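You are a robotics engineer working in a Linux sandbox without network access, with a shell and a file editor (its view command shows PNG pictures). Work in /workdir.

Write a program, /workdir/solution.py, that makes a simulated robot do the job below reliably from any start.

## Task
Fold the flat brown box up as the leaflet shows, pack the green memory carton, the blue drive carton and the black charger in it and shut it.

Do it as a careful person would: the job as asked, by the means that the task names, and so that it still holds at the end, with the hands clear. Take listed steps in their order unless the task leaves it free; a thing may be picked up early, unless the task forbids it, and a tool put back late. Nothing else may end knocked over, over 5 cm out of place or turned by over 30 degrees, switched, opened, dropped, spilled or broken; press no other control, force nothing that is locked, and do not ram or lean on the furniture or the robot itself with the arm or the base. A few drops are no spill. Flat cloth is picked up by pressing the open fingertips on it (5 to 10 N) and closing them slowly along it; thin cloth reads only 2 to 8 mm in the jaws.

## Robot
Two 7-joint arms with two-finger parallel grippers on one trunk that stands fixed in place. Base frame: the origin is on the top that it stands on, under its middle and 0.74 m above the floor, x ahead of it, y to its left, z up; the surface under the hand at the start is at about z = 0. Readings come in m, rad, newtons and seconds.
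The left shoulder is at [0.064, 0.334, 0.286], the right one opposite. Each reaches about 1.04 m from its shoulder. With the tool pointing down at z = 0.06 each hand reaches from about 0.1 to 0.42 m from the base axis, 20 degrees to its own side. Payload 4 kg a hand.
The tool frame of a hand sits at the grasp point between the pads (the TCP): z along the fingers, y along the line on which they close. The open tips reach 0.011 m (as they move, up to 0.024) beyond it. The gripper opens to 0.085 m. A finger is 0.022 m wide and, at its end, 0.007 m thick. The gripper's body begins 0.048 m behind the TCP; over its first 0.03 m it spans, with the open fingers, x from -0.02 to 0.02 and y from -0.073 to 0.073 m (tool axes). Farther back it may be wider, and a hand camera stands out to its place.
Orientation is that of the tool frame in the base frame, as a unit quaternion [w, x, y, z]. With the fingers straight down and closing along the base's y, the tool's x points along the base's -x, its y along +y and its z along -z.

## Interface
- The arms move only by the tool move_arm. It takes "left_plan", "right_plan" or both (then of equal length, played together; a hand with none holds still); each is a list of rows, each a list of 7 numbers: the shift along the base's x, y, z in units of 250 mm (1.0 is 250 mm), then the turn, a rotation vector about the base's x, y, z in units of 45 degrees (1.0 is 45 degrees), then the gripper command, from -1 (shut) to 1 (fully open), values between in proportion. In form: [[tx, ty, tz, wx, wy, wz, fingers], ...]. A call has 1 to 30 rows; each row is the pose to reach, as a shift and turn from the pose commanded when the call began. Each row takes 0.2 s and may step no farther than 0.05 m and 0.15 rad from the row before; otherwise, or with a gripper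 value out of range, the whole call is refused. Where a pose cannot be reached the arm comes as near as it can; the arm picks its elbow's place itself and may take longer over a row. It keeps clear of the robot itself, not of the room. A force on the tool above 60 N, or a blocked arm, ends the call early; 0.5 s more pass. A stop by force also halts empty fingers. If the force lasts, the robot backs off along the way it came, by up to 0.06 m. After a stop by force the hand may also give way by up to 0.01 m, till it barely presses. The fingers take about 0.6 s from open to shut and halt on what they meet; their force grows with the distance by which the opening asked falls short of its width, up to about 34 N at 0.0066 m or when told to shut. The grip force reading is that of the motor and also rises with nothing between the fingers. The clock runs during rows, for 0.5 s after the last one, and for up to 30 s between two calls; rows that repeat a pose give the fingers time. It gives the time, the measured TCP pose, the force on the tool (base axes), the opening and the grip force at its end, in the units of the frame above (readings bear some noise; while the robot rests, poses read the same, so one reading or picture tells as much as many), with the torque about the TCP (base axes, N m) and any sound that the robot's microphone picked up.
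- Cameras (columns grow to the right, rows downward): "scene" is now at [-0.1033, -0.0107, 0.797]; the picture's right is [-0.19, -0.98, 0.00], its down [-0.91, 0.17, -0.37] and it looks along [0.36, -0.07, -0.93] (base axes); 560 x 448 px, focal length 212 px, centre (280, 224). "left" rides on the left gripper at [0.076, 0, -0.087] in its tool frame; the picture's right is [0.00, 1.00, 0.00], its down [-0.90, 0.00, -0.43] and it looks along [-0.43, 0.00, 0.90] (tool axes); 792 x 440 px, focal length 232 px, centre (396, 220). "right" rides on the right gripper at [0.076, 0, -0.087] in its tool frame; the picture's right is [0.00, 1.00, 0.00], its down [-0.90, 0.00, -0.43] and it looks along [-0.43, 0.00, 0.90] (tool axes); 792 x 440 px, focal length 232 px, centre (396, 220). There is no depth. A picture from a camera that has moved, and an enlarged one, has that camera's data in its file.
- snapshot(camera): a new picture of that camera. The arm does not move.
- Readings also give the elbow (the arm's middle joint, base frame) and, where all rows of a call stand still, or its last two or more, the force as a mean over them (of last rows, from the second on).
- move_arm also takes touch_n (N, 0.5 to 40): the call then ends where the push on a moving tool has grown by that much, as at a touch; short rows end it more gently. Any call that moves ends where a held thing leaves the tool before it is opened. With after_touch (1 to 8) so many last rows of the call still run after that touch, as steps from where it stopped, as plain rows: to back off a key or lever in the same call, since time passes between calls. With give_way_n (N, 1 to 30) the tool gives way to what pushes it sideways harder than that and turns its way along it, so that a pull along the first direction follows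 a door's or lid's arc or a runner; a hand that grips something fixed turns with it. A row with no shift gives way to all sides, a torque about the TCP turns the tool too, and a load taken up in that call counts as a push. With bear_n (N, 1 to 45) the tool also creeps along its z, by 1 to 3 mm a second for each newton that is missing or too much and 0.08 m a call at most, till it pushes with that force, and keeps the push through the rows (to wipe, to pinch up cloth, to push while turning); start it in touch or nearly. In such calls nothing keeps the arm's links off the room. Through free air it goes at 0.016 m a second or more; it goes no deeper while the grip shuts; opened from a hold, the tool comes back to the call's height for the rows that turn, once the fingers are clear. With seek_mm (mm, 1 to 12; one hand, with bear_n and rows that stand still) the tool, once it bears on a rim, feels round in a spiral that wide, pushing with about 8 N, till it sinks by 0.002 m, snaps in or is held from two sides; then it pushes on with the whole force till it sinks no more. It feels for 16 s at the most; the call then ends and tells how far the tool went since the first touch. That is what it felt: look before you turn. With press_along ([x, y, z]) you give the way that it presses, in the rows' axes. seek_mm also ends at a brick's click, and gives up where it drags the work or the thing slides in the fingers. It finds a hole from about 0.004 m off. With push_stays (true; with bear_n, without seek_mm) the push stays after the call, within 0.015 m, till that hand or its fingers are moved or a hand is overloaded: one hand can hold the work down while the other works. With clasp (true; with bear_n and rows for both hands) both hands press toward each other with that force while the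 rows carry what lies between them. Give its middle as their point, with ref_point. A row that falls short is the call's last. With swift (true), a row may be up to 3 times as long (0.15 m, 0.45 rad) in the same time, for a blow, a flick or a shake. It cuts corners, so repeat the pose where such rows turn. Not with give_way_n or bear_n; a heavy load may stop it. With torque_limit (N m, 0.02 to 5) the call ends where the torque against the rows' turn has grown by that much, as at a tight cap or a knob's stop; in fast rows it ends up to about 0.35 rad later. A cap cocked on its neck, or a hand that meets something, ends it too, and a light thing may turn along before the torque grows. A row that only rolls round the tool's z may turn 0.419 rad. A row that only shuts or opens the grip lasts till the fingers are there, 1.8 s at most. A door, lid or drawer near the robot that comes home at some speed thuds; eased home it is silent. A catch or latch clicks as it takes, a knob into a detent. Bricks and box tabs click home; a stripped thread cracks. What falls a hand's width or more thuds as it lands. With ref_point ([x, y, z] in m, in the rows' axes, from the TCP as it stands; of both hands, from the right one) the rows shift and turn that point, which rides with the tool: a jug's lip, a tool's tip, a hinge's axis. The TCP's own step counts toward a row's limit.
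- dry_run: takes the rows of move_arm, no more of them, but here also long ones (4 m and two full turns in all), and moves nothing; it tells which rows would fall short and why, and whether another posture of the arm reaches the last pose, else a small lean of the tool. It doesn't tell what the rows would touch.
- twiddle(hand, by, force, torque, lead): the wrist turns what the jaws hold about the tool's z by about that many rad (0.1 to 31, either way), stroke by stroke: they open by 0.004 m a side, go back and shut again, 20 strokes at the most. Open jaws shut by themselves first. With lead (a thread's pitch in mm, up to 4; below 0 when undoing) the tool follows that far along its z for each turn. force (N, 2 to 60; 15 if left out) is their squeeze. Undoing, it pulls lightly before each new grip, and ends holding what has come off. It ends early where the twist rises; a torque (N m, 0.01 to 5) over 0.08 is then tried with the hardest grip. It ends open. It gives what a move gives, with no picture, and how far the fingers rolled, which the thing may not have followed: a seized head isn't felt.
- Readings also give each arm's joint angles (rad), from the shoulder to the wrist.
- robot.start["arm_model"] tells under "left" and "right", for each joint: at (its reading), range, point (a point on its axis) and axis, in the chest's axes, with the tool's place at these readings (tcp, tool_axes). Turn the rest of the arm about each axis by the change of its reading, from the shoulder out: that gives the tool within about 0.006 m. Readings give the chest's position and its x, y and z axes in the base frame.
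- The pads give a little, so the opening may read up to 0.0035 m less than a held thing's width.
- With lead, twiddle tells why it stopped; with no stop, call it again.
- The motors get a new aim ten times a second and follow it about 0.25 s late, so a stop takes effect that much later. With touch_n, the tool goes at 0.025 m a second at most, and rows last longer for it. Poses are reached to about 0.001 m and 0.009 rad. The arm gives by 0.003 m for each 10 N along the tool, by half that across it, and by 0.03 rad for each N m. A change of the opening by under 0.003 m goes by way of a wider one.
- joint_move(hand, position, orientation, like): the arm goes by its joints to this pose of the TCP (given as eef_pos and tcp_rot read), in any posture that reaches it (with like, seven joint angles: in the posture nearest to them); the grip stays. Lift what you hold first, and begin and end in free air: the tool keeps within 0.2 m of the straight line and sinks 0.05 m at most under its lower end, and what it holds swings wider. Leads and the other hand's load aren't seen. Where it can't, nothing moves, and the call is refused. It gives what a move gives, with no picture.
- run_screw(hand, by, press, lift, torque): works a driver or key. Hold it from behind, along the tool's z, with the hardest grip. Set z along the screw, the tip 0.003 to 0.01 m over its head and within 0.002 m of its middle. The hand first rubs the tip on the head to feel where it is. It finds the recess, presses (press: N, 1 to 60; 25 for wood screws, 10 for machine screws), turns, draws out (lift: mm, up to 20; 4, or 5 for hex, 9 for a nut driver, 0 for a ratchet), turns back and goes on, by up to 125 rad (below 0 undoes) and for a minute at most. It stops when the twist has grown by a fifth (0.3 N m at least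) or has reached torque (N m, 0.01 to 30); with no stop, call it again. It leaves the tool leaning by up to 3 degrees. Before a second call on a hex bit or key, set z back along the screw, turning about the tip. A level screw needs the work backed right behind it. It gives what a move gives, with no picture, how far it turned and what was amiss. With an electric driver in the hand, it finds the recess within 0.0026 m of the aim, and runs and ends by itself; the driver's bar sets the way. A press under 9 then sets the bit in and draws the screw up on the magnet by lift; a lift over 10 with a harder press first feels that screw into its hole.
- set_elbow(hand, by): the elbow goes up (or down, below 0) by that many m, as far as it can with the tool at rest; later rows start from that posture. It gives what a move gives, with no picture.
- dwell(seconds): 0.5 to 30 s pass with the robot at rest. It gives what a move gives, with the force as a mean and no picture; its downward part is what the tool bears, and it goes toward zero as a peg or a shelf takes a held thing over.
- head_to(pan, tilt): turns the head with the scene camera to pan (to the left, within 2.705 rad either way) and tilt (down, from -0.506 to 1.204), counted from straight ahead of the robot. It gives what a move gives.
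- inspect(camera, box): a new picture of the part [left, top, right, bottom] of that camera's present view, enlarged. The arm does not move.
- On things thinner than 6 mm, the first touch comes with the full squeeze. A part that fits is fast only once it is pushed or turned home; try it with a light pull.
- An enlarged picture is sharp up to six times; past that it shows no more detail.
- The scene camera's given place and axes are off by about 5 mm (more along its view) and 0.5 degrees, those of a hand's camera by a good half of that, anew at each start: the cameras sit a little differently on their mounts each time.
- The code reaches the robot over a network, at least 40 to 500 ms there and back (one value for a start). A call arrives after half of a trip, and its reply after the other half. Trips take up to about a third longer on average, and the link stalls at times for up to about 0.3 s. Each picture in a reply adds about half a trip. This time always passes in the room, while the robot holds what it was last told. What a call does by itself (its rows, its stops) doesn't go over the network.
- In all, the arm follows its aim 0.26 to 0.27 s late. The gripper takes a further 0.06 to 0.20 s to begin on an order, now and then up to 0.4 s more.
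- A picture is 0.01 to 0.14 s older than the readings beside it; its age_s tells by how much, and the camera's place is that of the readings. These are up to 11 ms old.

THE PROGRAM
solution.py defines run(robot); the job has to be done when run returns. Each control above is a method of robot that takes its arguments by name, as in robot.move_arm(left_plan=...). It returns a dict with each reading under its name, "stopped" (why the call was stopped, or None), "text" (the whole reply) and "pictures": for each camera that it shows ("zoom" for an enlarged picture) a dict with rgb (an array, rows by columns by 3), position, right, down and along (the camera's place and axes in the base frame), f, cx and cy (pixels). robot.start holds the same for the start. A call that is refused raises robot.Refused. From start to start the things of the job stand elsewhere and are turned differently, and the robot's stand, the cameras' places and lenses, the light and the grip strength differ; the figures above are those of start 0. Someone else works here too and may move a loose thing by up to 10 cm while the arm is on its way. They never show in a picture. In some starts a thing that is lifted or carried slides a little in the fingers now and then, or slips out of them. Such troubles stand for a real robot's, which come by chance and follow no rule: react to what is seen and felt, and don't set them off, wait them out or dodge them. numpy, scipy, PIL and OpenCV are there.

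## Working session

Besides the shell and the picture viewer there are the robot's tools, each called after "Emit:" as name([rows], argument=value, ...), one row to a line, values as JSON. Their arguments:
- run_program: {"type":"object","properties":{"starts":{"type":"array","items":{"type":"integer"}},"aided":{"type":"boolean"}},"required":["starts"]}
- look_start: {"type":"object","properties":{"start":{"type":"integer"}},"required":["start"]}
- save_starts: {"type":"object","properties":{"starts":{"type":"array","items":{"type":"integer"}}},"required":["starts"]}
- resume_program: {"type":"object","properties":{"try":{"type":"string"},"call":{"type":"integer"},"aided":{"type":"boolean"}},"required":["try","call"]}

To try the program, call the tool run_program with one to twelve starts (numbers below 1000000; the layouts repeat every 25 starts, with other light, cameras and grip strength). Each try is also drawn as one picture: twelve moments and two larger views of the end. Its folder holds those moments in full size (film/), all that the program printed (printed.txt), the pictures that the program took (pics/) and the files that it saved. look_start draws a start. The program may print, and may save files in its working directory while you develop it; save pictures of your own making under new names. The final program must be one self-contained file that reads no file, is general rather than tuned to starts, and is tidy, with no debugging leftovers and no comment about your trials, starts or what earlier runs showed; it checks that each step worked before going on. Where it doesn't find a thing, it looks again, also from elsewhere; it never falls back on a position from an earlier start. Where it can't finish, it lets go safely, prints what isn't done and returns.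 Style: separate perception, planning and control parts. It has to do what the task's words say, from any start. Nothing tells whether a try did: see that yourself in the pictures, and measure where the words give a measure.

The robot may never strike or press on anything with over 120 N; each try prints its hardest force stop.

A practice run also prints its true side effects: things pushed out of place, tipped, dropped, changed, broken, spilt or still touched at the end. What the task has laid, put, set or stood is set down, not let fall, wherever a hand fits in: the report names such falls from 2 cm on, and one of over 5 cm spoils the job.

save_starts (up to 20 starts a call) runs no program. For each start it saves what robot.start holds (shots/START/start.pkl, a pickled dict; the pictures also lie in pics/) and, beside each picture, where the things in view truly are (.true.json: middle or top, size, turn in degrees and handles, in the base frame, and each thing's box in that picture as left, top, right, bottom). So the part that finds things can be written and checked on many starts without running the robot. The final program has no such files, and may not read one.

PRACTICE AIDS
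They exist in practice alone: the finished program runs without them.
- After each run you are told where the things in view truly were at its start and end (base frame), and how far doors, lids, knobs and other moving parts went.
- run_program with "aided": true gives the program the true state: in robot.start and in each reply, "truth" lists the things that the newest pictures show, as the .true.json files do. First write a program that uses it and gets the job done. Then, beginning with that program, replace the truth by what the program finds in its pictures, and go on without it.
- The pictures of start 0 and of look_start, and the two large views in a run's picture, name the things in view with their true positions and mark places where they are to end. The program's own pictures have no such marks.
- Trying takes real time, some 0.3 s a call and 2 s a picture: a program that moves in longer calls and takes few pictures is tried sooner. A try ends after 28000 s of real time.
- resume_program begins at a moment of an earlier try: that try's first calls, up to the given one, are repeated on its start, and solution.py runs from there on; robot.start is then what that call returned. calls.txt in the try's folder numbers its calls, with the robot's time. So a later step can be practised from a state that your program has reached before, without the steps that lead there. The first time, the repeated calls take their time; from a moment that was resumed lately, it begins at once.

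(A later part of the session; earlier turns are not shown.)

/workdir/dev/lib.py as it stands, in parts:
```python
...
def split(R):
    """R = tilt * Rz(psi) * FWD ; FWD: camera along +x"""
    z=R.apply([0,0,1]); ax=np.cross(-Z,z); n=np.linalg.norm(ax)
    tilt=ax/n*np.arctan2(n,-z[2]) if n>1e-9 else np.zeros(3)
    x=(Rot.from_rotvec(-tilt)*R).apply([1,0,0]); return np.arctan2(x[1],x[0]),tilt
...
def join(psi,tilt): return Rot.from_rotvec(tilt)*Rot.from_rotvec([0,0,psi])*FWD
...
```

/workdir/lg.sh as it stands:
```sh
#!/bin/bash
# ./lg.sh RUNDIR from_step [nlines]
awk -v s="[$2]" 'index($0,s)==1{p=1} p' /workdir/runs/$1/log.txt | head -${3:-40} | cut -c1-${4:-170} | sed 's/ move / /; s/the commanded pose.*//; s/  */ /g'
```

View /workdir/runs/068_start209/film.png

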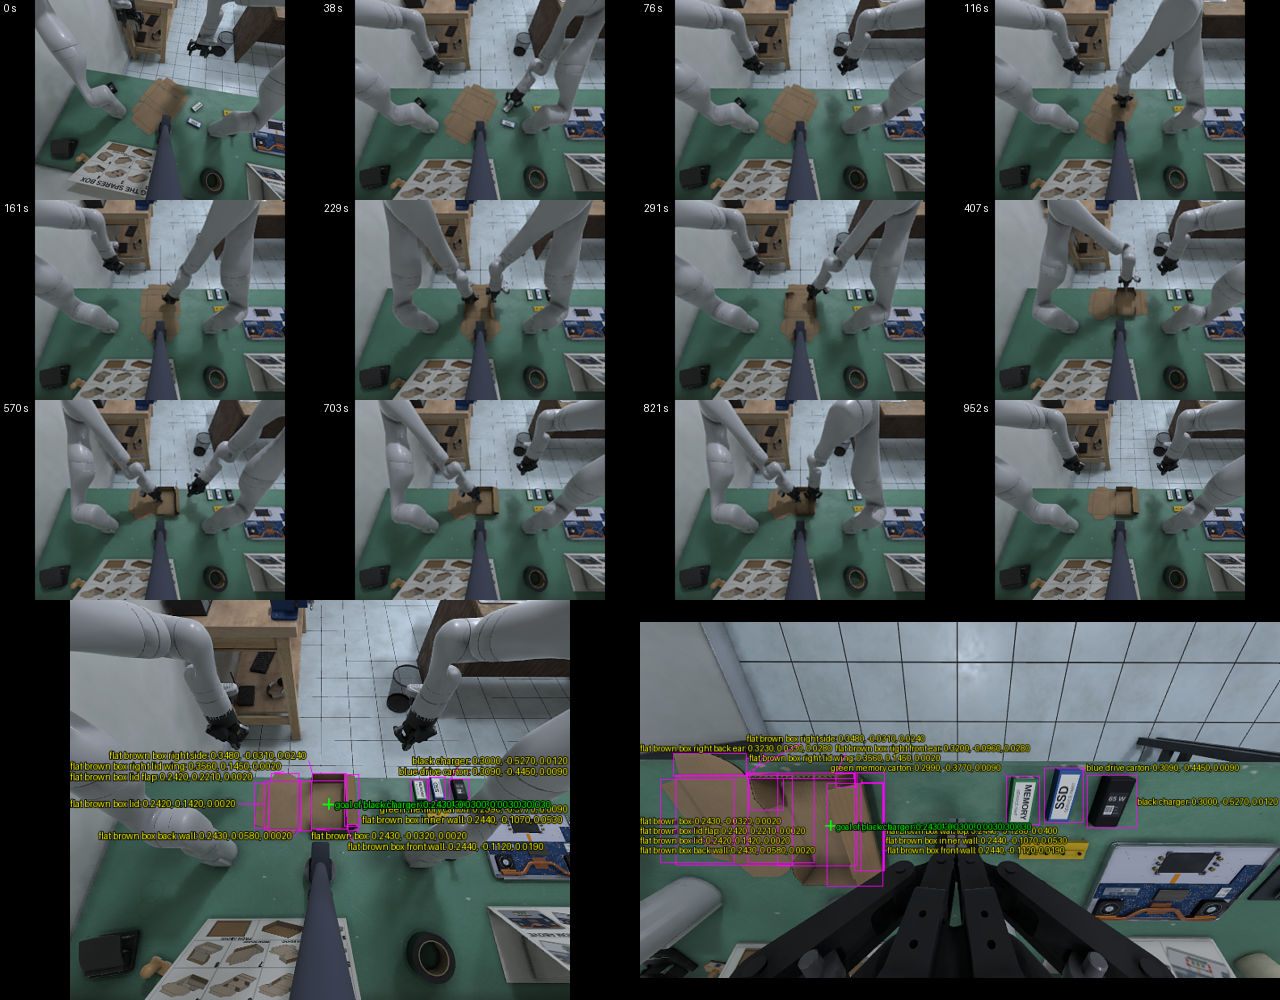

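View /workdir/runs/068_start217/film.png

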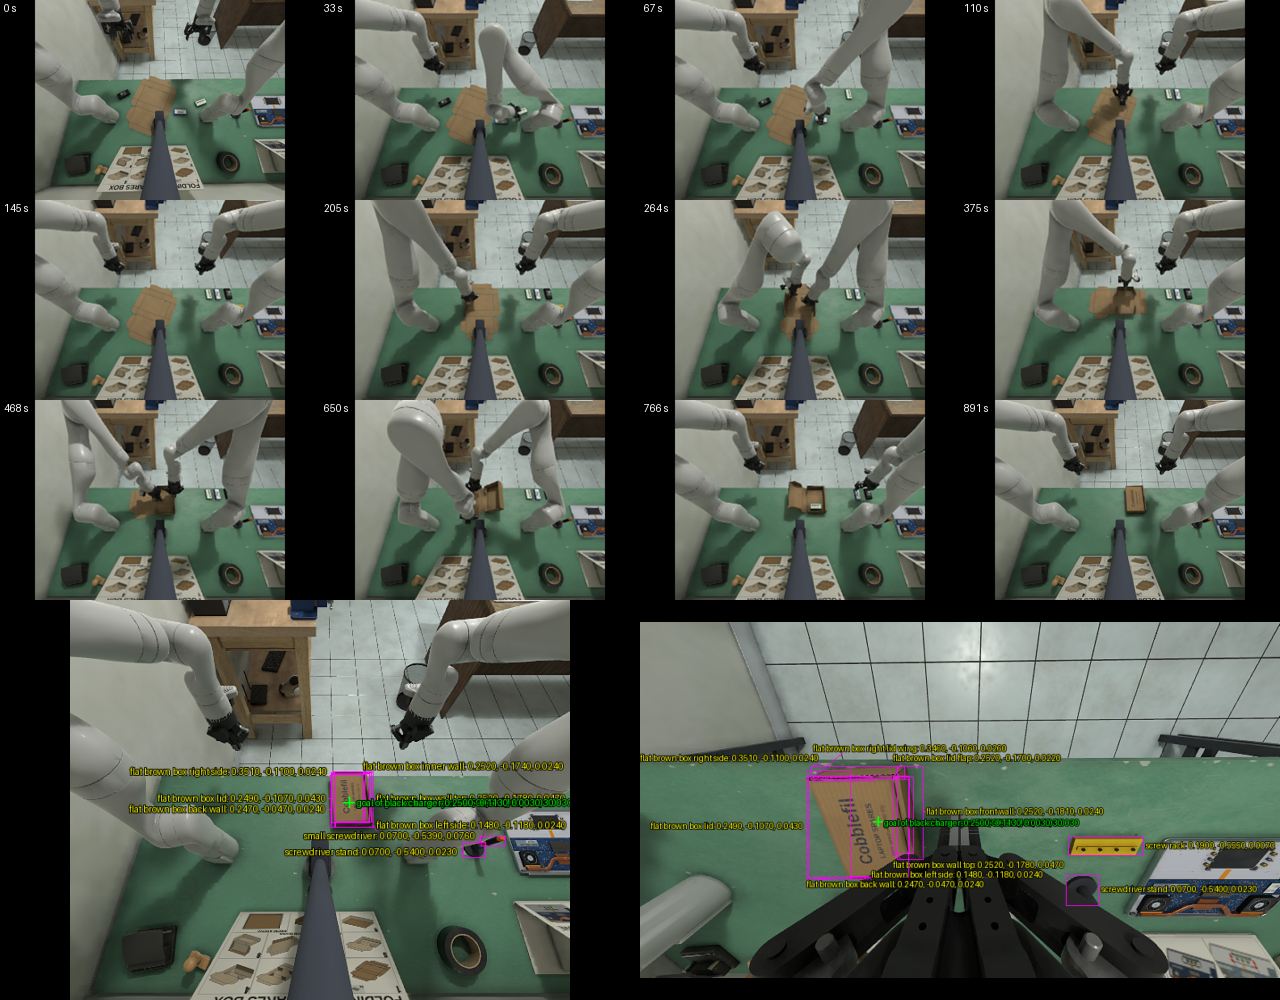

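```bash
cd /workdir; cat build.sh; ls dev; cat dev/spy.py 2>/dev/null | head -90; ./lg.sh 067_start153 9 95 190
```

```text
#!/bin/bash
# ./build.sh [hook file]
cd /workdir; cat src/1_geometry.py src/2_perception.py src/3_planning.py src/4_control.py src/5_job.py > main.py
cp main.py solution.py; [ -n "$1" ] && cat dev/hook_base.py "$@" >> solution.py; python3 -c "import ast;ast.parse(open('solution.py').read())"
__pycache__
cfg.py
exp_front4.py
exp_roll1.py
exp_tuck.py
fallen.py
hook_base.py
hook_elbow.py
hook_job.py
hook_roll.py
hook_survey.py
layouts.py
lib.py
looks.py
main_060.py
maps.py
mc.py
mont.py
ops.py
packstat.py
rect.py
src_065
src_066b
src_067
src_068
vv.py
[9] #192 t407 r476 raise the front wall
193 slide_box:1839 l[236,104,106] F[0,0,1] g39.8 | [0.236, 0.0] 90.0 
196 slide_box:1841 l[240,111,48] F[0,0,1] g39.8 | [0.236, 0.0] 90.0 
197 slide_box:1843 l[240,111,48] F[-1,1,4] g3.0 | [0.236, 0.009] 90.0 rs=90
198 slide_box:1844 l[348,-38,48] F[0,0,2] g3.0 | [0.246, -0.034] 0.0 
199 slide_box:1845 l[348,-38,47] F[1,1,0] g40.2 | [0.246, -0.034] 0.0 rs=80
200 slide_box:1846 l[346,-38,111] F[-1,0,1] g40.2 | [0.246, -0.034] 0.0 
201 look:1581 l[359,271,207] F[0,1,0] g0.0 | [0.246, -0.034] 0.0 
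 #204 look (246,-35,-0.1) err -0.1,-1.3,-0.1 ls 79/77 rs 76/80 rfe 86/65
205 hold:1875 l[258,2,42] F[0,0,-1] g0.0 | [0.246, -0.034] 0.0 
206 hold:1875 l[254,4,29] F[0,2,1] g0.0 stopped in row 7 (left hand): the force on the tool changed by as much | [0.246, -0.035] 0.0 
207 hold:1875 l[254,4,28] F[0,2,14] g0.0 | [0.246, -0.035] 0.0 
210 wedge:1881 r[251,-216,28] F[1,0,1] g0.1 | [0.246, -0.035] 0.0 
211 wedge:1882 r[254,-215,24] F[2,0,0] g0.1 | [0.246, -0.035] 0.0 
212 wedge:1885 r[253,-207,26] F[2,-12,0] g0.1 | [0.246, -0.035] 0.0 
213 dwel wedge:1886 l[254,4,28] F[0,4,35] g0.0 r[253,-206,26] F[2,-12,0] g0.1 | [0.246, -0.035] 0.0 
214 raise_front:1960 r[253,-186,67] F[0,-8,3] g0.1 | [0.246, -0.034] 0.0 iw=15 wt=36 fw=3
215 dwel raise_front:1961 l[254,4,28] F[-2,5,36] g0.0 r[253,-186,67] F[-1,-7,4] g0.1 | [0.246, -0.034] 0.0 
216 raise_front:1962 r[254,-220,96] F[0,0,0] g0.1 | [0.246, -0.034] 0.0 iw=-1 wt=15 fw=1
217 raise_front:1968 r[252,-220,100] F[0,0,1] g43.7 | [0.246, -0.035] 0.0 
218 raise_front:1969 r[251,-221,37] F[0,0,-1] g43.7 | [0.246, -0.035] 0.0 
219 raise_front:1970 r[250,-182,36] F[1,-1,0] g44.0 | [0.246, -0.035] 0.0 iw=2 wt=18
220 raise_front:1972 r[250,-180,38] F[1,4,6] g6.9 | [0.246, -0.035] 0.0 iw=15 wt=34
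221 raise_front:1973 r[252,-94,96] F[-2,-5,-7] g3.4 | [0.246, -0.035] 0.0 iw=-4 lfe=94 rfe=94 wt=9 fw=91 rs=74
222 dwel raise_front:1974 l[254,4,28] F[-1,3,35] g0.0 r[252,-94,96] F[0,-5,-6] g3.4 | [0.247, -0.035] 0.0 
223 raise_front:1975 r[252,-149,84] F[-1,5,-8] g5.2 | [0.246, -0.035] 0.0 iw=-1 lfe=88 rfe=82 wt=11 fw=54
224 raise_front:1976 r[251,-149,84] F[-1,0,-1] g30.0 | [0.246, -0.036] 0.0 wt=13 fw=52
225 raise_front:1977 r[263,-173,126] F[0,1,0] g30.0 | [0.246, -0.036] 0.0 
226 raise_front:1978 l[254,4,76] F[0,0,0] g0.0 | [0.246, -0.035] 0.0 
227 look:1581 l[359,271,211] F[0,0,0] g0.0 r[358,-271,208] F[1,0,0] g0.0 | [0.246, -0.035] 0.0 
 #230 look (246,-35,-0.4) err 0.1,-0.4,-0.4 fw 50/51 wt 12/13 iw 4/-0
231 dwel l[359,270,211] F[0,-1,1] g0.0 r[358,-271,208] F[0,0,0] g0.0 | [0.246, -0.035] 0.0 
[10] #231 t491 r554 roll the inner wall over and latch it
232 hold:1875 l[254,2,40] F[0,-1,1] g0.0 | [0.246, -0.035] 0.0 <51.4 12.9 -0.3 tab -118.0,84.8> ff29
233 hold:1875 l[256,3,29] F[0,1,2] g0.0 stopped in row 6 (left hand): the force on the tool changed by as much | [0.246, -0.035] 0.0 <51.4 12.9 -0.3 tab -118.0,84.8> ff28
234 hold:1875 l[256,3,29] F[0,1,14] g0.0 | [0.246, -0.035] 0.0 <51.4 12.9 -0.3 tab -118.0,84.8> ff25
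237 bend_inner_wall:1995 r[252,-196,85] F[0,0,1] g0.0 | [0.246, -0.035] 0.0 <51.4 12.9 -0.3 tab -118.0,84.8> ff29
238 bend_inner_wall:1996 r[252,-139,92] F[0,-2,0] g0.0 | [0.246, -0.035] 0.0 <67.1 18.6 2.4 tab -86.1,96.5> ff28
239 bend_inner_wall:1997 r[253,-94,74] F[-1,2,27] g0.0 | [0.246, -0.035] 0.0 lfe=119 rfe=119 ls=84 rs=84 <92.2 76.5 5.3 tab -11.8,53.0> ff25
240 dwel bend_inner_wall:1998 l[256,3,28] F[0,4,35] g0.0 r[253,-94,74] F[0,0,26] g0.0 | [0.246, -0.035] 0.0 <91.8 78.9 4.9 tab -11.9,51.5> ff25
241 bend_inner_wall:2000 r[251,-191,119] F[-1,1,1] g0.0 | [0.246, -0.035] 0.0 lfe=88 rfe=82 ls=81 rs=80 <53.4 43.7 2.5 tab -84.8,90.5> ff28
242 bend_inner_wall:1995 r[252,-196,85] F[0,0,1] g0.0 | [0.246, -0.035] 0.0 <53.4 43.7 2.5 tab -84.8,90.5> ff28
243 bend_inner_wall:1996 r[252,-140,92] F[0,0,1] g0.0 | [0.246, -0.035] 0.0 <53.9 43.8 2.5 tab -84.0,90.6> ff28
244 bend_inner_wall:1997 r[253,-93,71] F[0,6,16] g0.0 | [0.246, -0.036] 0.0 rfe=90 ls=90 rs=90 <79.6 94.2 11.6 tab -21.5,42.5> ff28
245 dwel bend_inner_wall:1998 l[256,3,28] F[0,3,34] g0.0 r[253,-94,71] F[0,5,16] g0.0 | [0.246, -0.036] 0.0 <79.4 94.2 11.6 tab -21.7,42.6> ff28
246 bend_inner_wall:2000 r[251,-190,119] F[0,1,0] g0.0 | [0.246, -0.036] 0.0 rfe=82 ls=81 rs=80 <53.4 53.6 2.5 tab -75.9,88.2> ff28
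247 roll_inner_wall:2007 r[247,-179,59] F[0,0,0] g40.0 | [0.246, -0.036] 0.0 <53.4 53.6 2.5 tab -75.9,88.2> ff0
248 roll_inner_wall:2012 r[256,-85,60] F[-1,-5,14] g41.5 | [0.246, -0.036] 0.0 lfe=102 rfe=102 ls=92 rs=92 <91.0 90.5 14.8 tab -14.2,33.6> ff7
249 roll_inner_wall:2012 r[255,-83,33] F[0,-1,-2] g40.8 stopped in row 7 (right hand): the held thing left the tool; the comma | [0.247, -0.036] 0.0 lfe=92 rfe=92 <90.4 97.3 35.2 tab -
250 roll_inner_wall:2012 r[252,-84,32] F[2,-5,8] g51.5 | [0.247, -0.036] 0.0 ls=81 rs=81 <87.9 39.9 25.5 tab -22.4,73.1> ff22
251 squeeze_front:2024 r[252,-88,32] F[1,-3,5] g51.5 | [0.247, -0.036] 0.0 lfe=88 rfe=88 <84.7 43.6 23.5 tab -25.5,74.0> ff18
252 squeeze_front:2024 r[252,-88,34] F[-1,-3,-3] g50.9 | [0.247, -0.036] 0.0 <85.5 41.1 22.6 tab -26.0,76.0> ff17
253 squeeze_front:2024 r[252,-92,37] F[-1,-1,2] g48.9 | [0.247, -0.036] 0.0 <82.0 41.5 21.7 tab -30.8,78.6> ff13
254 squeeze_front:2024 r[252,-93,42] F[0,-3,5] g43.9 | [0.247, -0.036] 0.0 <83.0 36.6 18.5 tab -34.0,83.5> ff17
255 let_go:1667 r[253,-94,42] F[-1,0,-1] g60.2 | [0.247, -0.036] 0.0 rfe=84 <65.3 43.8 17.0 tab -55.8,86.7> ff0
256 let_go:1668 r[267,-92,89] F[0,0,0] g59.6 | [0.247, -0.036] 0.0 rfe=82 rs=80 <53.5 44.7 16.8 tab -72.8,86.8> ff0
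257 let_go:1673 l[358,270,197] F[0,1,0] g0.0 r[359,-270,209] F[0,0,0] g0.1 | [0.246, -0.036] 0.0 <53.4 44.7 16.8 tab -73.0,86.8> ff28
258 let_go:1673 l[361,270,210] F[-1,0,0] g0.0 | [0.246, -0.036] 0.0 <53.4 44.7 16.8 tab -73.0,86.8> ff28
 #261 look (246,-36,-0.4) err -0.0,-0.4,-0.4 fw 52/53 wt 7/45 iw 60/17 ls 90/81 rs 90/80
262 hold:1875 l[254,3,40] F[0,0,0] g0.0 | [0.246, -0.036] 0.0 <53.4 44.7 16.8 tab -73.0,86.8> ff28
263 hold:1875 l[256,2,29] F[0,0,1] g0.0 stopped in row 7 (left hand): the force on the tool changed by as much | [0.246, -0.036] 0.0 <53.4 44.7 16.8 tab -73.0,86.8> ff28
264 hold:1875 l[256,3,28] F[-1,1,16] g0.0 | [0.246, -0.036] 0.0 <53.4 44.7 16.8 tab -73.0,86.8> ff25
267 bend_inner_wall:1995 r[248,-196,85] F[1,0,0] g0.1 | [0.246, -0.036] 0.0 <53.4 44.7 16.8 tab -73.0,86.8> ff26
268 bend_inner_wall:1996 r[254,-143,92] F[1,-1,1] g0.1 | [0.246, -0.036] 0.0 <53.4 44.7 16.8 tab -73.0,86.8> ff25
269 bend_inner_wall:1997 r[256,-95,72] F[0,3,19] g0.1 | [0.246, -0.036] 0.0 rfe=88 ls=90 rs=90 <64.6 83.9 30.6 tab -33.6,46.9> ff26
270 dwel bend_inner_wall:1998 l[256,2,28] F[-2,4,35] g0.0 r[256,-95,72] F[0,3,19] g0.1 | [0.246, -0.036] 0.0 <64.7 83.9 30.7 tab -33.5,46.7> ff25
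271 bend_inner_wall:2000 r[254,-193,119] F[0,0,0] g0.1 | [0.246, -0.036] 0.0 lfe=87 rfe=82 ls=81 rs=80 <53.6 55.4 17.1 tab -63.7,82.0> ff26
272 roll_inner_wall:2007 r[251,-181,61] F[0,-1,0] g40.2 | [0.246, -0.036] 0.0 <53.6 55.4 17.1 tab -63.7,82.0> ff0
273 roll_inner_wall:2012 r[254,-85,59] F[0,-3,4] g41.1 | [0.246, -0.036] 0.0 lfe=96 rfe=96 ls=89 rs=89 <90.8 79.0 31.2 tab -15.6,31.5> ff2
274 roll_inner_wall:2012 r[254,-84,28] F[1,-2,4] g41.5 | [0.247, -0.036] 0.0 lfe=92 rfe=92 ls=90 rs=90 <90.4 97.2 34.2 tab -24.6,15.1> ff4
275 squeeze_front:2024 r[254,-89,29] F[1,-4,3] g30.6 | [0.247, -0.036] 0.0 lfe=90 rfe=90 <88.9 97.2 53.3 tab -36.7,6.3> ff12
276 squeeze_front:2024 r[253,-88,28] F[1,-2,1] g33.1 stopped in row 1 (right hand): the held thing left the tool; the comma | [0.247, -0.036] 0.0 <88.4 92.1 54.8 tab -34.3,8.7> ff8
277 squeeze_front:2024 r[253,-88,37] F[2,-7,0] g32.8 stopped in row 1 (right hand): the held thing left the tool; the comma | [0.247, -0.036] 0.0 lfe=92 rfe=92 ls=88 rs=88 <89.5 72.4 7
278 squeeze_front:2024 r[253,-88,37] F[2,-5,4] g32.2 | [0.247, -0.036] 0.0 <90.1 81.8 65.3 tab -34.3,9.0> ff5
279 squeeze_front:2024 r[253,-92,38] F[2,-7,2] g24.0 | [0.247, -0.036] 0.0 ls=89 rs=89 <90.1 89.8 67.3 tab -41.3,4.2> ff6
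280 squeeze_front:2024 r[253,-92,38] F[3,-6,-5] g23.6 | [0.247, -0.036] 0.0 <90.1 89.9 67.3 tab -41.4,4.2> ff6
281 squeeze_front:2027 r[253,-95,39] F[1,-5,-2] g19.4 | [0.246, -0.036] 0.0 rfe=90 <89.1 84.3 79.2 tab -46.2,3.5> ff19
282 squeeze_front:2029 r[252,-97,41] F[2,-10,-5] g13.8 | [0.246, -0.036] 0.0 <90.4 69.9 102.9 tab -53.9,3.3> ff26
283 squeeze_front:2029 r[252,-99,41] F[1,-8,-7] g9.2 | [0.246, -0.036] -1.0 lfe=90 <90.4 70.0 110.1 tab -59.8,3.0> ff35
284 squeeze_front:2029 r[252,-99,42] F[2,-7,-7] g9.2 | [0.246, -0.036] -1.0 <90.0 70.0 110.1 tab -59.8,3.0> ff35
285 squeeze_front:2037 r[252,-99,41] F[1,-10,3] g9.2 | [0.246, -0.036] -1.0 <90.5 70.2 109.9 tab -59.8,2.9> ff35
286 squeeze_front:2037 r[252,-99,41] F[0,-11,8] g9.2 | [0.246, -0.036] -1.0 <90.5 70.3 109.8 tab -59.8,2.9> ff34
287 squeeze_front:2037 r[252,-99,41] F[1,-12,17] g9.2 | [0.246, -0.036] -1.0 <90.5 70.5 109.6 tab -59.8,2.9> ff35
288 dwel squeeze_front:2038 l[256,3,28] F[-1,4,35] g0.0 r[252,-99,41] F[1,-11,16] g9.2 | [0.246, -0.036] -1.0 <90.5 71.0 109.1 tab -59.8,2.9> ff35
289 squeeze_front:2039 r[252,-99,41] F[0,0,0] g30.0 | [0.246, -0.036] -1.0 <89.6 73.6 105.1 tab -58.5,2.7> ff0
290 squeeze_front:2040 r[251,-95,98] F[1,0,0] g30.0 | [0.246, -0.036] -1.0 <89.6 74.6 104.2 tab -58.6,2.6> ff0
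291 press_wall_top:2044 r[252,-99,88] F[0,0,-1] g0.1 | [0.246, -0.036] -1.0 <89.6 75.1 103.6 tab -58.5,2.5> ff26
292 press_wall_top:2047 r[255,-99,75] F[1,2,5] g0.1 | [0.246, -0.036] -1.0 <89.5 78.8 100.1 tab -58.6,2.1> ff27
293 press_wall_top:2047 r[255,-99,74] F[-1,1,11] g0.1 click, click | [0.246, -0.036] -1.0 <89.4 80.8 98.1 tab -58.5,1.8> ff25
294 press_wall_top:2047 r[255,-99,74] F[0,0,16] g0.1 | [0.246, -0.036] -1.0 <89.4 80.9 98.1 tab -58.6,1.8> ff25
295 press_wall_top:2047 r[256,-99,74] F[-3,0,21] g0.1 | [0.246, -0.036] -1.0 <89.5 81.9 97.1 tab -58.6,1.7> ff25
296 press_wall_top:2047 r[256,-99,74] F[-4,-2,25] g0.1 | [0.246, -0.036] -1.0 <89.5 84.2 94.8 tab -58.5,1.4> ff25
297 press_wall_top:2047 r[256,-99,74] F[-5,-1,29] g0.1 | [0.246, -0.036] -1.0 <89.9 86.0 93.1 tab -58.6,1.1> ff25
298 press_wall_top:2047 r[256,-98,73] F[-5,0,34] g0.1 | [0.246, -0.036] -1.0 <90.0 88.4 90.7 tab -58.6,0.8> ff25
299 press_wall_top:2048 r[254,-99,101] F[0,0,0] g0.1 | [0.246, -0.036] -1.0 <89.3 88.9 90.2 tab -58.6,0.8> ff26
```

```bash
cd /workdir; grep -n "def front_jaws" -A28 src/3_planning.py; grep -n "class Pusher" -A48 src/3_planning.py; sed -n '/^PANELS/,/^class Box/p' src/1_geometry.py | head -90; grep -n "FRONT_LEAN\|RIM_MIDDLE\|WALL_CREASE *=" src/*.py | head
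```

```text
309:def front_jaws(place, y, z, tilt, gap):
310-    """Jaws that close across the front wall, their middle at (y, z), the wrist tilted toward the front."""
311-    rot = attitude(place.axis(1, 0), (place.axis(0, -1), tilt), (place.axis(1, 0), FRONT_LEAN))
312-    return tips_around(place.point(0, y, z), rot, gap)
313-
314-
315-def outer_pad(place, y, z, tilt, gap):
316-    """The same jaws, placed by the tip of the pad that is outside the box."""
317-    return front_jaws(place, y + 500 * gap * cos(tilt), z + 500 * gap * sin(tilt), tilt, gap)
318-
319-
320-def tray_pinch(place, tipped_by, gap):
321-    """A pinch on the right side wall, with the tray tipped up about the back crease."""
322-    rot = attitude(place.axis(0, -1), (place.axis(0, -1), 55))
323-    flat = tips_around(place.point(SIDE_CREASE, 5, 26), rot, 0.0)
324-    crease, tipping = place.point(0, WALL_CREASE, CARD / 2), turn(place.axis(-1, 0), tipped_by)
325-    return Pose(crease + tipping.apply(flat.pos - crease), tipping * rot, gap)
326-
327-
328-def behind_lid(place, wall, lid, radius=107):
329-    """Shut fingers against the outside of the lid: at its far end while it hangs over them, then at the radius."""
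330-    pusher, slope = Pusher(place.point(-5, WALL_CREASE), place.axis(0, 1), -8), wall + lid
331-    out, up = (LID_CREASE - WALL_CREASE) * np.array([cos(wall), sin(wall)]) + (0, CARD / 2)
332-    if slope < 90:
333-        length = FLAP_CREASE - LID_CREASE
334-        return pusher.at(out + length * cos(slope) + CARD / 2, up + length * sin(slope) - 16)
335-    return pusher.at(out + radius * cos(slope) + CARD / 2 * sin(slope),
336-                     up + radius * sin(slope) - CARD / 2 * cos(slope), np.interp(slope, (90, 150), (0, 15)))
337-
180:class Pusher:
181-    """Shut fingers that work with their narrow side, in the upright plane across a crease.
182-
183-    The wrist leans along the crease by lean; the camera is on the outer (1) or the inner (-1) side.
184-    """
185-    crease: np.ndarray
186-    out: np.ndarray
187-    lean: float = 0.0
188-    camera: int = 1
189-
190-    def at(self, out, up, tilt=0.0):
191-        """The pose whose inner bottom corner is that far out from the crease and up from the bench."""
192-        along = np.cross(UP, self.out)
193-        rot = attitude(self.out * self.camera, (self.out, tilt), (along, self.lean))
194-        corner = self.crease + self.out * out / 1000 + UP * (up / 1000 + SHUT_TIP_HALF_THICKNESS * abs(sin(self.lean)))
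195-        return Pose(corner - rot.apply([-FINGER_HALF_WIDTH * self.camera, 0, tip_reach(0)]), rot)
196-
197-    def wedging(self, angle, radius):
198-        """On the arc on which the panel's edge rides up by friction."""
199-        return self.at(radius * cos(angle), radius * sin(angle) - 0.5)
200-
201-    def behind(self, angle, radius, pivot_height=CARD / 2, tilt=0.0):
202-        """Against the outer face of the panel when it is folded to this angle."""
203-        return self.at(radius * cos(angle) + CARD / 2 * sin(angle),
204-                       radius * sin(angle) - CARD / 2 * cos(angle) + pivot_height, tilt)
205-
206-    def sweep(self, length):
207-        return [self.at(length + 8, 70), self.at(length + 8, 0), self.behind(80, length - 10),
208-                self.behind(145, length - 10)]
209-
210-
211-def plan_side_fold(place, side):
212-    """The hand and pusher that fold a side wall, and the other hand's hold."""
213-    out = place.axis(side, 0)
214-    hand = 'left' if out[1] > 0 else 'right'
215-    options = []
216-    for y, lean in itertools.product((0, -20, 20), range(-32, 33, 4)):
217-        pusher = Pusher(place.point(side * SIDE_CREASE, y), out, lean)
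218-        options.append((leeway(hand, pusher.sweep(SIDE_LENGTH)), 0.0003 * abs(lean) + 0.0002 * abs(y), (y, pusher)))
219-    y, pusher = best_choice(options, 'a side wall')
220-    points = [place.point(-side * x, y, CARD) for x in (55, 40, 25)]
221-    return hand, pusher, plan_hold(OTHER[hand], points, hand_balls(pusher.sweep(SIDE_LENGTH)))
222-
223-
224-def ear_poses(box, side, end, top, leans):
225-    """A function from the ear's angle (and the tips' height) to the pose that pushes it there."""
226-    place, low, radius = box.place, 9, 40
227-    wall_x = SIDE_CREASE + (low + 6) / np.tan(np.radians(box.angle(side_name(side, 'side'))))
228-
PANELS = blank_panels()


@dataclass(frozen=True)
class Box:
src/1_geometry.py:178:RIM_MIDDLE, RIM_HEIGHT = -63.0, 48.3
src/3_planning.py:306:FRONT_LEAN = 17
src/3_planning.py:311:    rot = attitude(place.axis(1, 0), (place.axis(0, -1), tilt), (place.axis(1, 0), FRONT_LEAN))
src/5_job.py:341:            hand, path = 'right', [front_jaws(place, RIM_MIDDLE, ABOVE_ITEMS, 0, 0.0) for place in places]
src/5_job.py:464:        pusher = Pusher(place.point(0, -115.3), place.axis(0, -1), FRONT_LEAN)
src/5_job.py:550:        arms.come_over('right', front_jaws(place, RIM_MIDDLE, 66, 0, 0.0), 0.08)
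src/5_job.py:553:                arms.move('right', front_jaws(place, RIM_MIDDLE, z, 0, 0.0), step=0.003)
```

```bash
cd /workdir; cat dev/hook_base.py; sed -n '/^def blank_panels/,/^PANELS/p' src/1_geometry.py; sed -n 170,182p src/1_geometry.py; sed -n '/^def tip_reach/,/^def rest_pose/p' src/3_planning.py | head -60; cat > dev/latchstat.py <<'E'
import glob,re,sys
for d in sorted(sum([glob.glob('/workdir/runs/%s*'%a) for a in sys.argv[1:]],[])):
    try: L=open(d+'/log.txt').read()
    except: continue
    m=re.search(r'^\[10\].*?(?=^\[11\]|\Z)',L,re.S|re.M)
    if not m: continue
    out=[];prev=None
    lines=m.group(0).split('\n')
    def st(l):
        a=re.search(r'<(\S+) (\S+) (\S+) tab (\S+),(\S+)>',l); g=re.findall(r'F\[(\S+)\] g(\S+)',l)
        return '%.0f/%.0f/%.0f'%tuple(map(float,a.groups()[:3]))+' F%s g%.0f'%(g[-1][0].split(',',1)[1],float(g[-1][1])) if a and g else '?'
    for i,l in enumerate(lines):
        nxt=lines[i+1] if i+1<len(lines) else ''
        if i==1: out.append('S '+st(l).split()[0])
        if 'dwel bend' in l: out.append('B '+st(l).rsplit(' ',1)[0])
        if 'roll_inner' in l and 'roll_inner' not in nxt: out.append('R '+st(l))
        if 'dwel squeeze' in l: out.append('Q '+st(l))
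        if 'click' in l: out.append('click')
        if 'let_go' in l and 'let_go' not in nxt: out.append('LETGO')
    print(d.split('/')[-1].replace('_start','_'),' | '.join(out))
E
python3 dev/latchstat.py 065 066 067
```

```text
# ---------------- dev hooks
import pickle, os, time, sys
np.set_printoptions(precision=3,suppress=True,linewidth=200)
class Watchdog(BaseException): pass
class Spy:
    def __init__(s,robot):
        s._r=robot; s.t0=time.time(); s.start=robot.start; s.Refused=robot.Refused; s.n=0; s.T={}; s.k=0; s.old={}; s.step=''
        s.note(robot.start)
    def note(s,r):
        if 'left_eef_pos' in r: s.last=r
        for t in r.get('truth',[]) or []: s.T[t['name'].replace('flat brown box ','')]=t
    def __getattr__(s,name):
        def f(**kw):
            s.n+=1
            if s.n>1800 or s.last['time_s']>2100 or time.time()-s.t0>2700: raise Watchdog()
            r=getattr(s._r,name)(**kw); s.note(r)
            if 'left_eef_pos' in r:
                fr=sys._getframe(1); names=[]
                while fr:
                    if isinstance(fr.f_locals.get('self'),Job): names.append('%s:%d'%(fr.f_code.co_name,fr.f_lineno))
                    fr=fr.f_back
                hs=[h for h in HANDS if h+'_plan' in kw] or HANDS; t=s.T.get('flat brown box',{})
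                open('log.txt','a').write('%d %s %s '%(s.n,name[:4],names[0] if names else '')+' '.join('%s%s F%s g%.1f'%(h[0],np.round(1000*np.array(r[h+'_eef_pos'])).astype(int).tolist(),np.round(r[h+'_ft_force']).astype(int).tolist(),1000*r[h+'_finger_gap']) for h in hs).replace(', ',',')+' %s %s'%((r['stopped'] or '')[:70],r.get('heard') or '')+' | %s %s '%(t.get('centre','')[:2],t.get('yaw'))+' '.join('%s=%.0f'%(''.join(w[0] for w in n.split()),v['now']) for n,v in s.T.items() if 'now' in v and n in PANELS and abs(v['now']-s.old.get(n,0))>1.5 and not(s.step[:4]=='roll' and n in FRONT))+s.tab(r,hs)+'\n')
                s.old.update({n:v['now'] for n,v in s.T.items() if 'now' in v and abs(v['now']-s.old.get(n,0))>1.5})
            if name in('snapshot','inspect'):
                p=list(r['pictures'].values())[0]; q={k:v for k,v in p.items() if k!='rgb'}
                q['png']=cv2.imencode('.png',p['rgb'])[1]; q['camera']=kw['camera']; q['truth']=dict(s.T); q['step']=s.step; q['call']=s.n
                q['hands']={h:(s.last[h+'_eef_pos'],s.last[h+'_tcp_rot'],s.last[h+'_finger_gap']) for h in HANDS}
                os.makedirs('v',exist_ok=True); pickle.dump(q,open('v/%04d.pkl'%s.n,'wb'))
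            return r
        return f
    def tab(s,r,hs):
        if s.step[:4]!='roll' or 'wall top' not in s.T: return ''
        fw,wt,iw=[s.T[k]['now'] for k in FRONT]
        return ' <%.1f %.1f %.1f tab %.1f,%.1f> ff%.0f'%(fw,wt,iw,-66.4-45.3*cos(fw)-7.1*cos(fw+wt)-46.2*cos(fw+wt+iw),1.5+45.3*sin(fw)+7.1*sin(fw+wt)+46.2*sin(fw+wt+iw),max(r[h+'_finger_force'] for h in hs))
    def tag(s,state,free):
        pickle.dump((state,free,dict(s.T)),open('v/%04d.look'%s.n,'wb'))
def blank_panels():
    def strip(near, near_width, far, far_width):
        return (-near_width, near), (near_width, near), (far_width, far), (-far_width, far)

    panels = {
        'base': Panel('', (0, 0), (1, 0), strip(-WALL_CREASE, SIDE_CREASE, WALL_CREASE, SIDE_CREASE)),
        'front wall': Panel('base', (0, -WALL_CREASE), (-1, 0), strip(-WALL_CREASE, 101.5, -111.7, 101.5)),
        'wall top': Panel('front wall', (0, -111.7), (-1, 0), strip(-111.7, 97.5, -118.8, 97.5)),
        'inner wall': Panel('wall top', (0, -118.8), (-1, 0), strip(-118.8, 97.5, -161.5, 97.5)),
        'back wall': Panel('base', (0, WALL_CREASE), (1, 0), strip(WALL_CREASE, 101.5, LID_CREASE, 101.5)),
        'lid': Panel('back wall', (0, LID_CREASE), (1, 0), strip(LID_CREASE, 97, FLAP_CREASE, 97)),
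        'lid flap': Panel('lid', (0, FLAP_CREASE), (1, 0), strip(FLAP_CREASE, 89.5, 271, 80.5)),
    }
    for side in (-1, 1):
        def mirrored(*corners):
            return tuple((side * x, y) for x, y in corners)

        wall = side_name(side, 'side')
        panels[wall] = Panel('base', (side * SIDE_CREASE, 0), (0, -side),
                             mirrored((101.5, -63.3), (146.5, -63.3), (146.5, 62.5), (101.5, 62.5)))
        panels[ear_name(side, -1)] = Panel(wall, (0, EAR_CREASE[-1]), (-1, 0), mirrored(
            (104, -63.3), (144.4, -63.3), (144.4, -102), (133.5, -122), (104, -122)))
        panels[ear_name(side, 1)] = Panel(wall, (0, EAR_CREASE[1]), (1, 0), mirrored(
            (104, 62.5), (144.4, 62.5), (144.4, 96), (133.5, 116), (104, 116)))
        panels[side_name(side, 'lid wing')] = Panel('lid', (side * WING_CREASE, 0), (0, -side), mirrored(
            (97, 115), (120, 135), (133, 160), (133, 213), (97, 228)))
    return panels


PANELS = blank_panels()
        return (np.hypot(distance, self.floor - other.floor) < 12 and turned < 10
                and np.hypot(self.pitch - other.pitch, self.roll - other.roll) < 15)


CARD = 3.0
SIDE_CREASE, WALL_CREASE, LID_CREASE, FLAP_CREASE, WING_CREASE = 101.5, 66.4, 111.7, 234.7, 97.0
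EAR_CREASE = {-1: -63.3, 1: 62.5}
SIDE_LENGTH, WING_LENGTH, FLAP_LENGTH = 45.0, 36.0, 36.3
RIM_MIDDLE, RIM_HEIGHT = -63.0, 48.3
BLANK_MIDDLE = 53.0


@dataclass(frozen=True)
065_101 S 51/13/0 | B 90/91/5 F-6,35 | R 89/97/36 F-2,3 g41 | Q 90/74/106 F-2,33 g0 | click
065_114 S 51/15/-1 | B 87/95/7 F1,19 | R 91/99/51 F-6,10 g43 | Q 90/73/107 F-6,22 g9 | click
065_116 S 51/14/-1 | B 88/93/6 F2,16 | R 91/99/50 F-6,14 g44 | Q 90/73/107 F-6,20 g9 | click
065_117 S 52/16/-1 | B 89/91/7 F2,12 | R 91/99/49 F-10,16 g46 | Q 90/74/106 F-8,18 g10 | click
065_121 S 51/14/-1 | B 94/65/5 F1,21 | R 96/52/25 F-14,33 g50 | LETGO | B 79/88/23 F5,16 | R 90/96/42 F-5,6 g41 | Q 90/73/107 F-9,17 g9 | click
065_123 S 51/16/-1 | B 90/92/5 F2,18 | R 91/98/48 F-5,10 g42 | Q 90/73/108 F-7,13 g9 | click
065_124 S 52/15/-1 | B 94/71/4 F2,30 | R 91/98/56 F-8,16 g46 | LETGO | B 49/66/57 F5,20 | R 89/77/56 F0,2 g40 | click | Q 90/80/100 F-9,17 g10
066_100 S 52/16/-1 | B 88/93/8 F-6,34 | R 91/98/42 F5,6 g43 | Q 90/79/101 F-5,35 g0 | click
066_103 S 51/14/0 | B 87/94/7 F0,14 | R 90/97/47 F0,3 g41 | LETGO | B 56/80/38 F3,15 | R 89/93/40 F-2,4 g41 | Q 90/73/107 F-5,21 g10 | click
066_105 S 52/15/-1 | B 89/95/8 F-4,35 | R 91/97/33 F6,5 g42 | Q 90/75/105 F-5,34 g0 | click
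066_107 S 52/15/-1 | B 90/92/6 F1,15 | R 89/95/36 F-2,4 g41 | Q 90/73/108 F-7,18 g9 | click
066_116 S 51/15/-1 | B 89/92/5 F1,16 | R 91/99/52 F-6,13 g43 | Q 90/71/109 F-6,20 g9 | click
066_120 S 51/13/-1 | B 93/73/8 F-4,36 | B 80/95/9 F-4,34 | R 91/99/50 F5,10 g45 | Q 90/72/108 F-3,34 g0 | click
066_121 S 51/15/-1 | B 90/92/4 F2,22 | R 90/96/38 F-3,3 g40 | Q 90/73/107 F-6,20 g9 | click
066_124 S 52/13/-1 | B 91/89/5 F2,20 | R 90/98/36 F-2,4 g40 | Q 90/74/106 F-11,19 g10 | click
066_133 S 52/15/-1 | B 88/94/8 F-6,36 | R 79/67/21 F2,0 g55 | LETGO | B 66/78/38 F-6,35 | R 89/95/37 F0,2 g41 | Q 90/72/108 F-4,35 g0 | click
066_143 S 51/16/-1 | B 88/90/6 F-5,35 | R 91/98/54 F5,11 g46 | Q 90/74/106 F-3,35 g0 | click
067_125 S 51/16/-1 | B 88/93/8 F-4,35 | R 90/95/37 F6,5 g41 | Q 90/71/109 F-3,32 g0 | click
067_126 S 51/14/-0 | B 90/91/6 F-6,34 | R 91/99/52 F4,9 g43 | Q 90/72/108 F-2,34 g0 | click
067_130 S 52/16/-1 | B 88/94/8 F-5,33 | R 91/99/47 F6,11 g47 | Q 90/75/106 F-5,36 g0 | click
067_132 S 51/14/-1 | B 93/77/4 F3,26 | B 79/95/9 F2,13 | R 88/43/22 F-6,10 g52 | LETGO | B 65/83/32 F2,16 | R 89/96/34 F-2,4 g42 | Q 90/73/107 F-7,18 g9 | click
067_136 S 51/14/-1 | B 90/90/7 F-5,35 | R 91/99/49 F8,12 g46 | Q 90/74/106 F-4,34 g0 | click
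067_139 S 51/15/-1 | B 91/90/4 F2,16 | R 91/98/43 F-2,4 g42 | Q 90/75/106 F-11,18 g9 | click
067_141 S 51/15/-1 | B 90/91/6 F2,15 | R 91/99/56 F-2,11 g44 | Q 90/71/109 F-3,18 g9 | click
067_145 S 51/15/-1 | B 89/93/6 F-7,36 | R 90/97/36 F3,4 g40 | Q 90/72/108 F-5,34 g0 | click
067_149 S 51/16/-1 | B 90/91/7 F1,15 | R 91/99/47 F-8,11 g42 | Q 90/73/107 F-9,14 g9 | click
067_153 S 51/13/-0 | B 92/79/5 F0,26 | B 79/94/12 F5,16 | R 88/40/26 F-5,8 g52 | LETGO | B 65/84/31 F3,19 | R 90/97/34 F-2,4 g42 | Q 90/71/109 F-11,16 g9 | click
067_158 S 51/16/-1 | B 89/92/8 F-6,34 | R 90/97/35 F5,6 g41 | Q 90/72/109 F-6,34 g0 | click
067_168 S 52/15/-1 | B 90/92/8 F-5,36 | R 90/95/40 F8,4 g40 | Q 90/74/106 F-5,34 g0 | click
```

```bash
cd /workdir; cat > /tmp/m.py <<'E'
import cv2,numpy as np
d='/workdir/runs/068_start209/pics/'
ims=[]
for n in ('227_left','228_right','257_left','258_right','284_left','285_right','327_left','328_right','508_left','509_right'):
    im=cv2.imread(d+n+'.png'); 
    im=im[60:330,300:700] if 'left' in n else im[60:330,100:500]
    cv2.putText(im,n,(5,15),0,0.5,(0,255,255),1); ims.append(im)
rows=[np.hstack(ims[i:i+4]) for i in (0,4)]+[np.hstack(ims[8:]+[ims[0]*0]*2)]
cv2.imwrite('/tmp/v.png',np.vstack(rows))
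E
python3 /tmp/m.py
```

```text
(no output)
```

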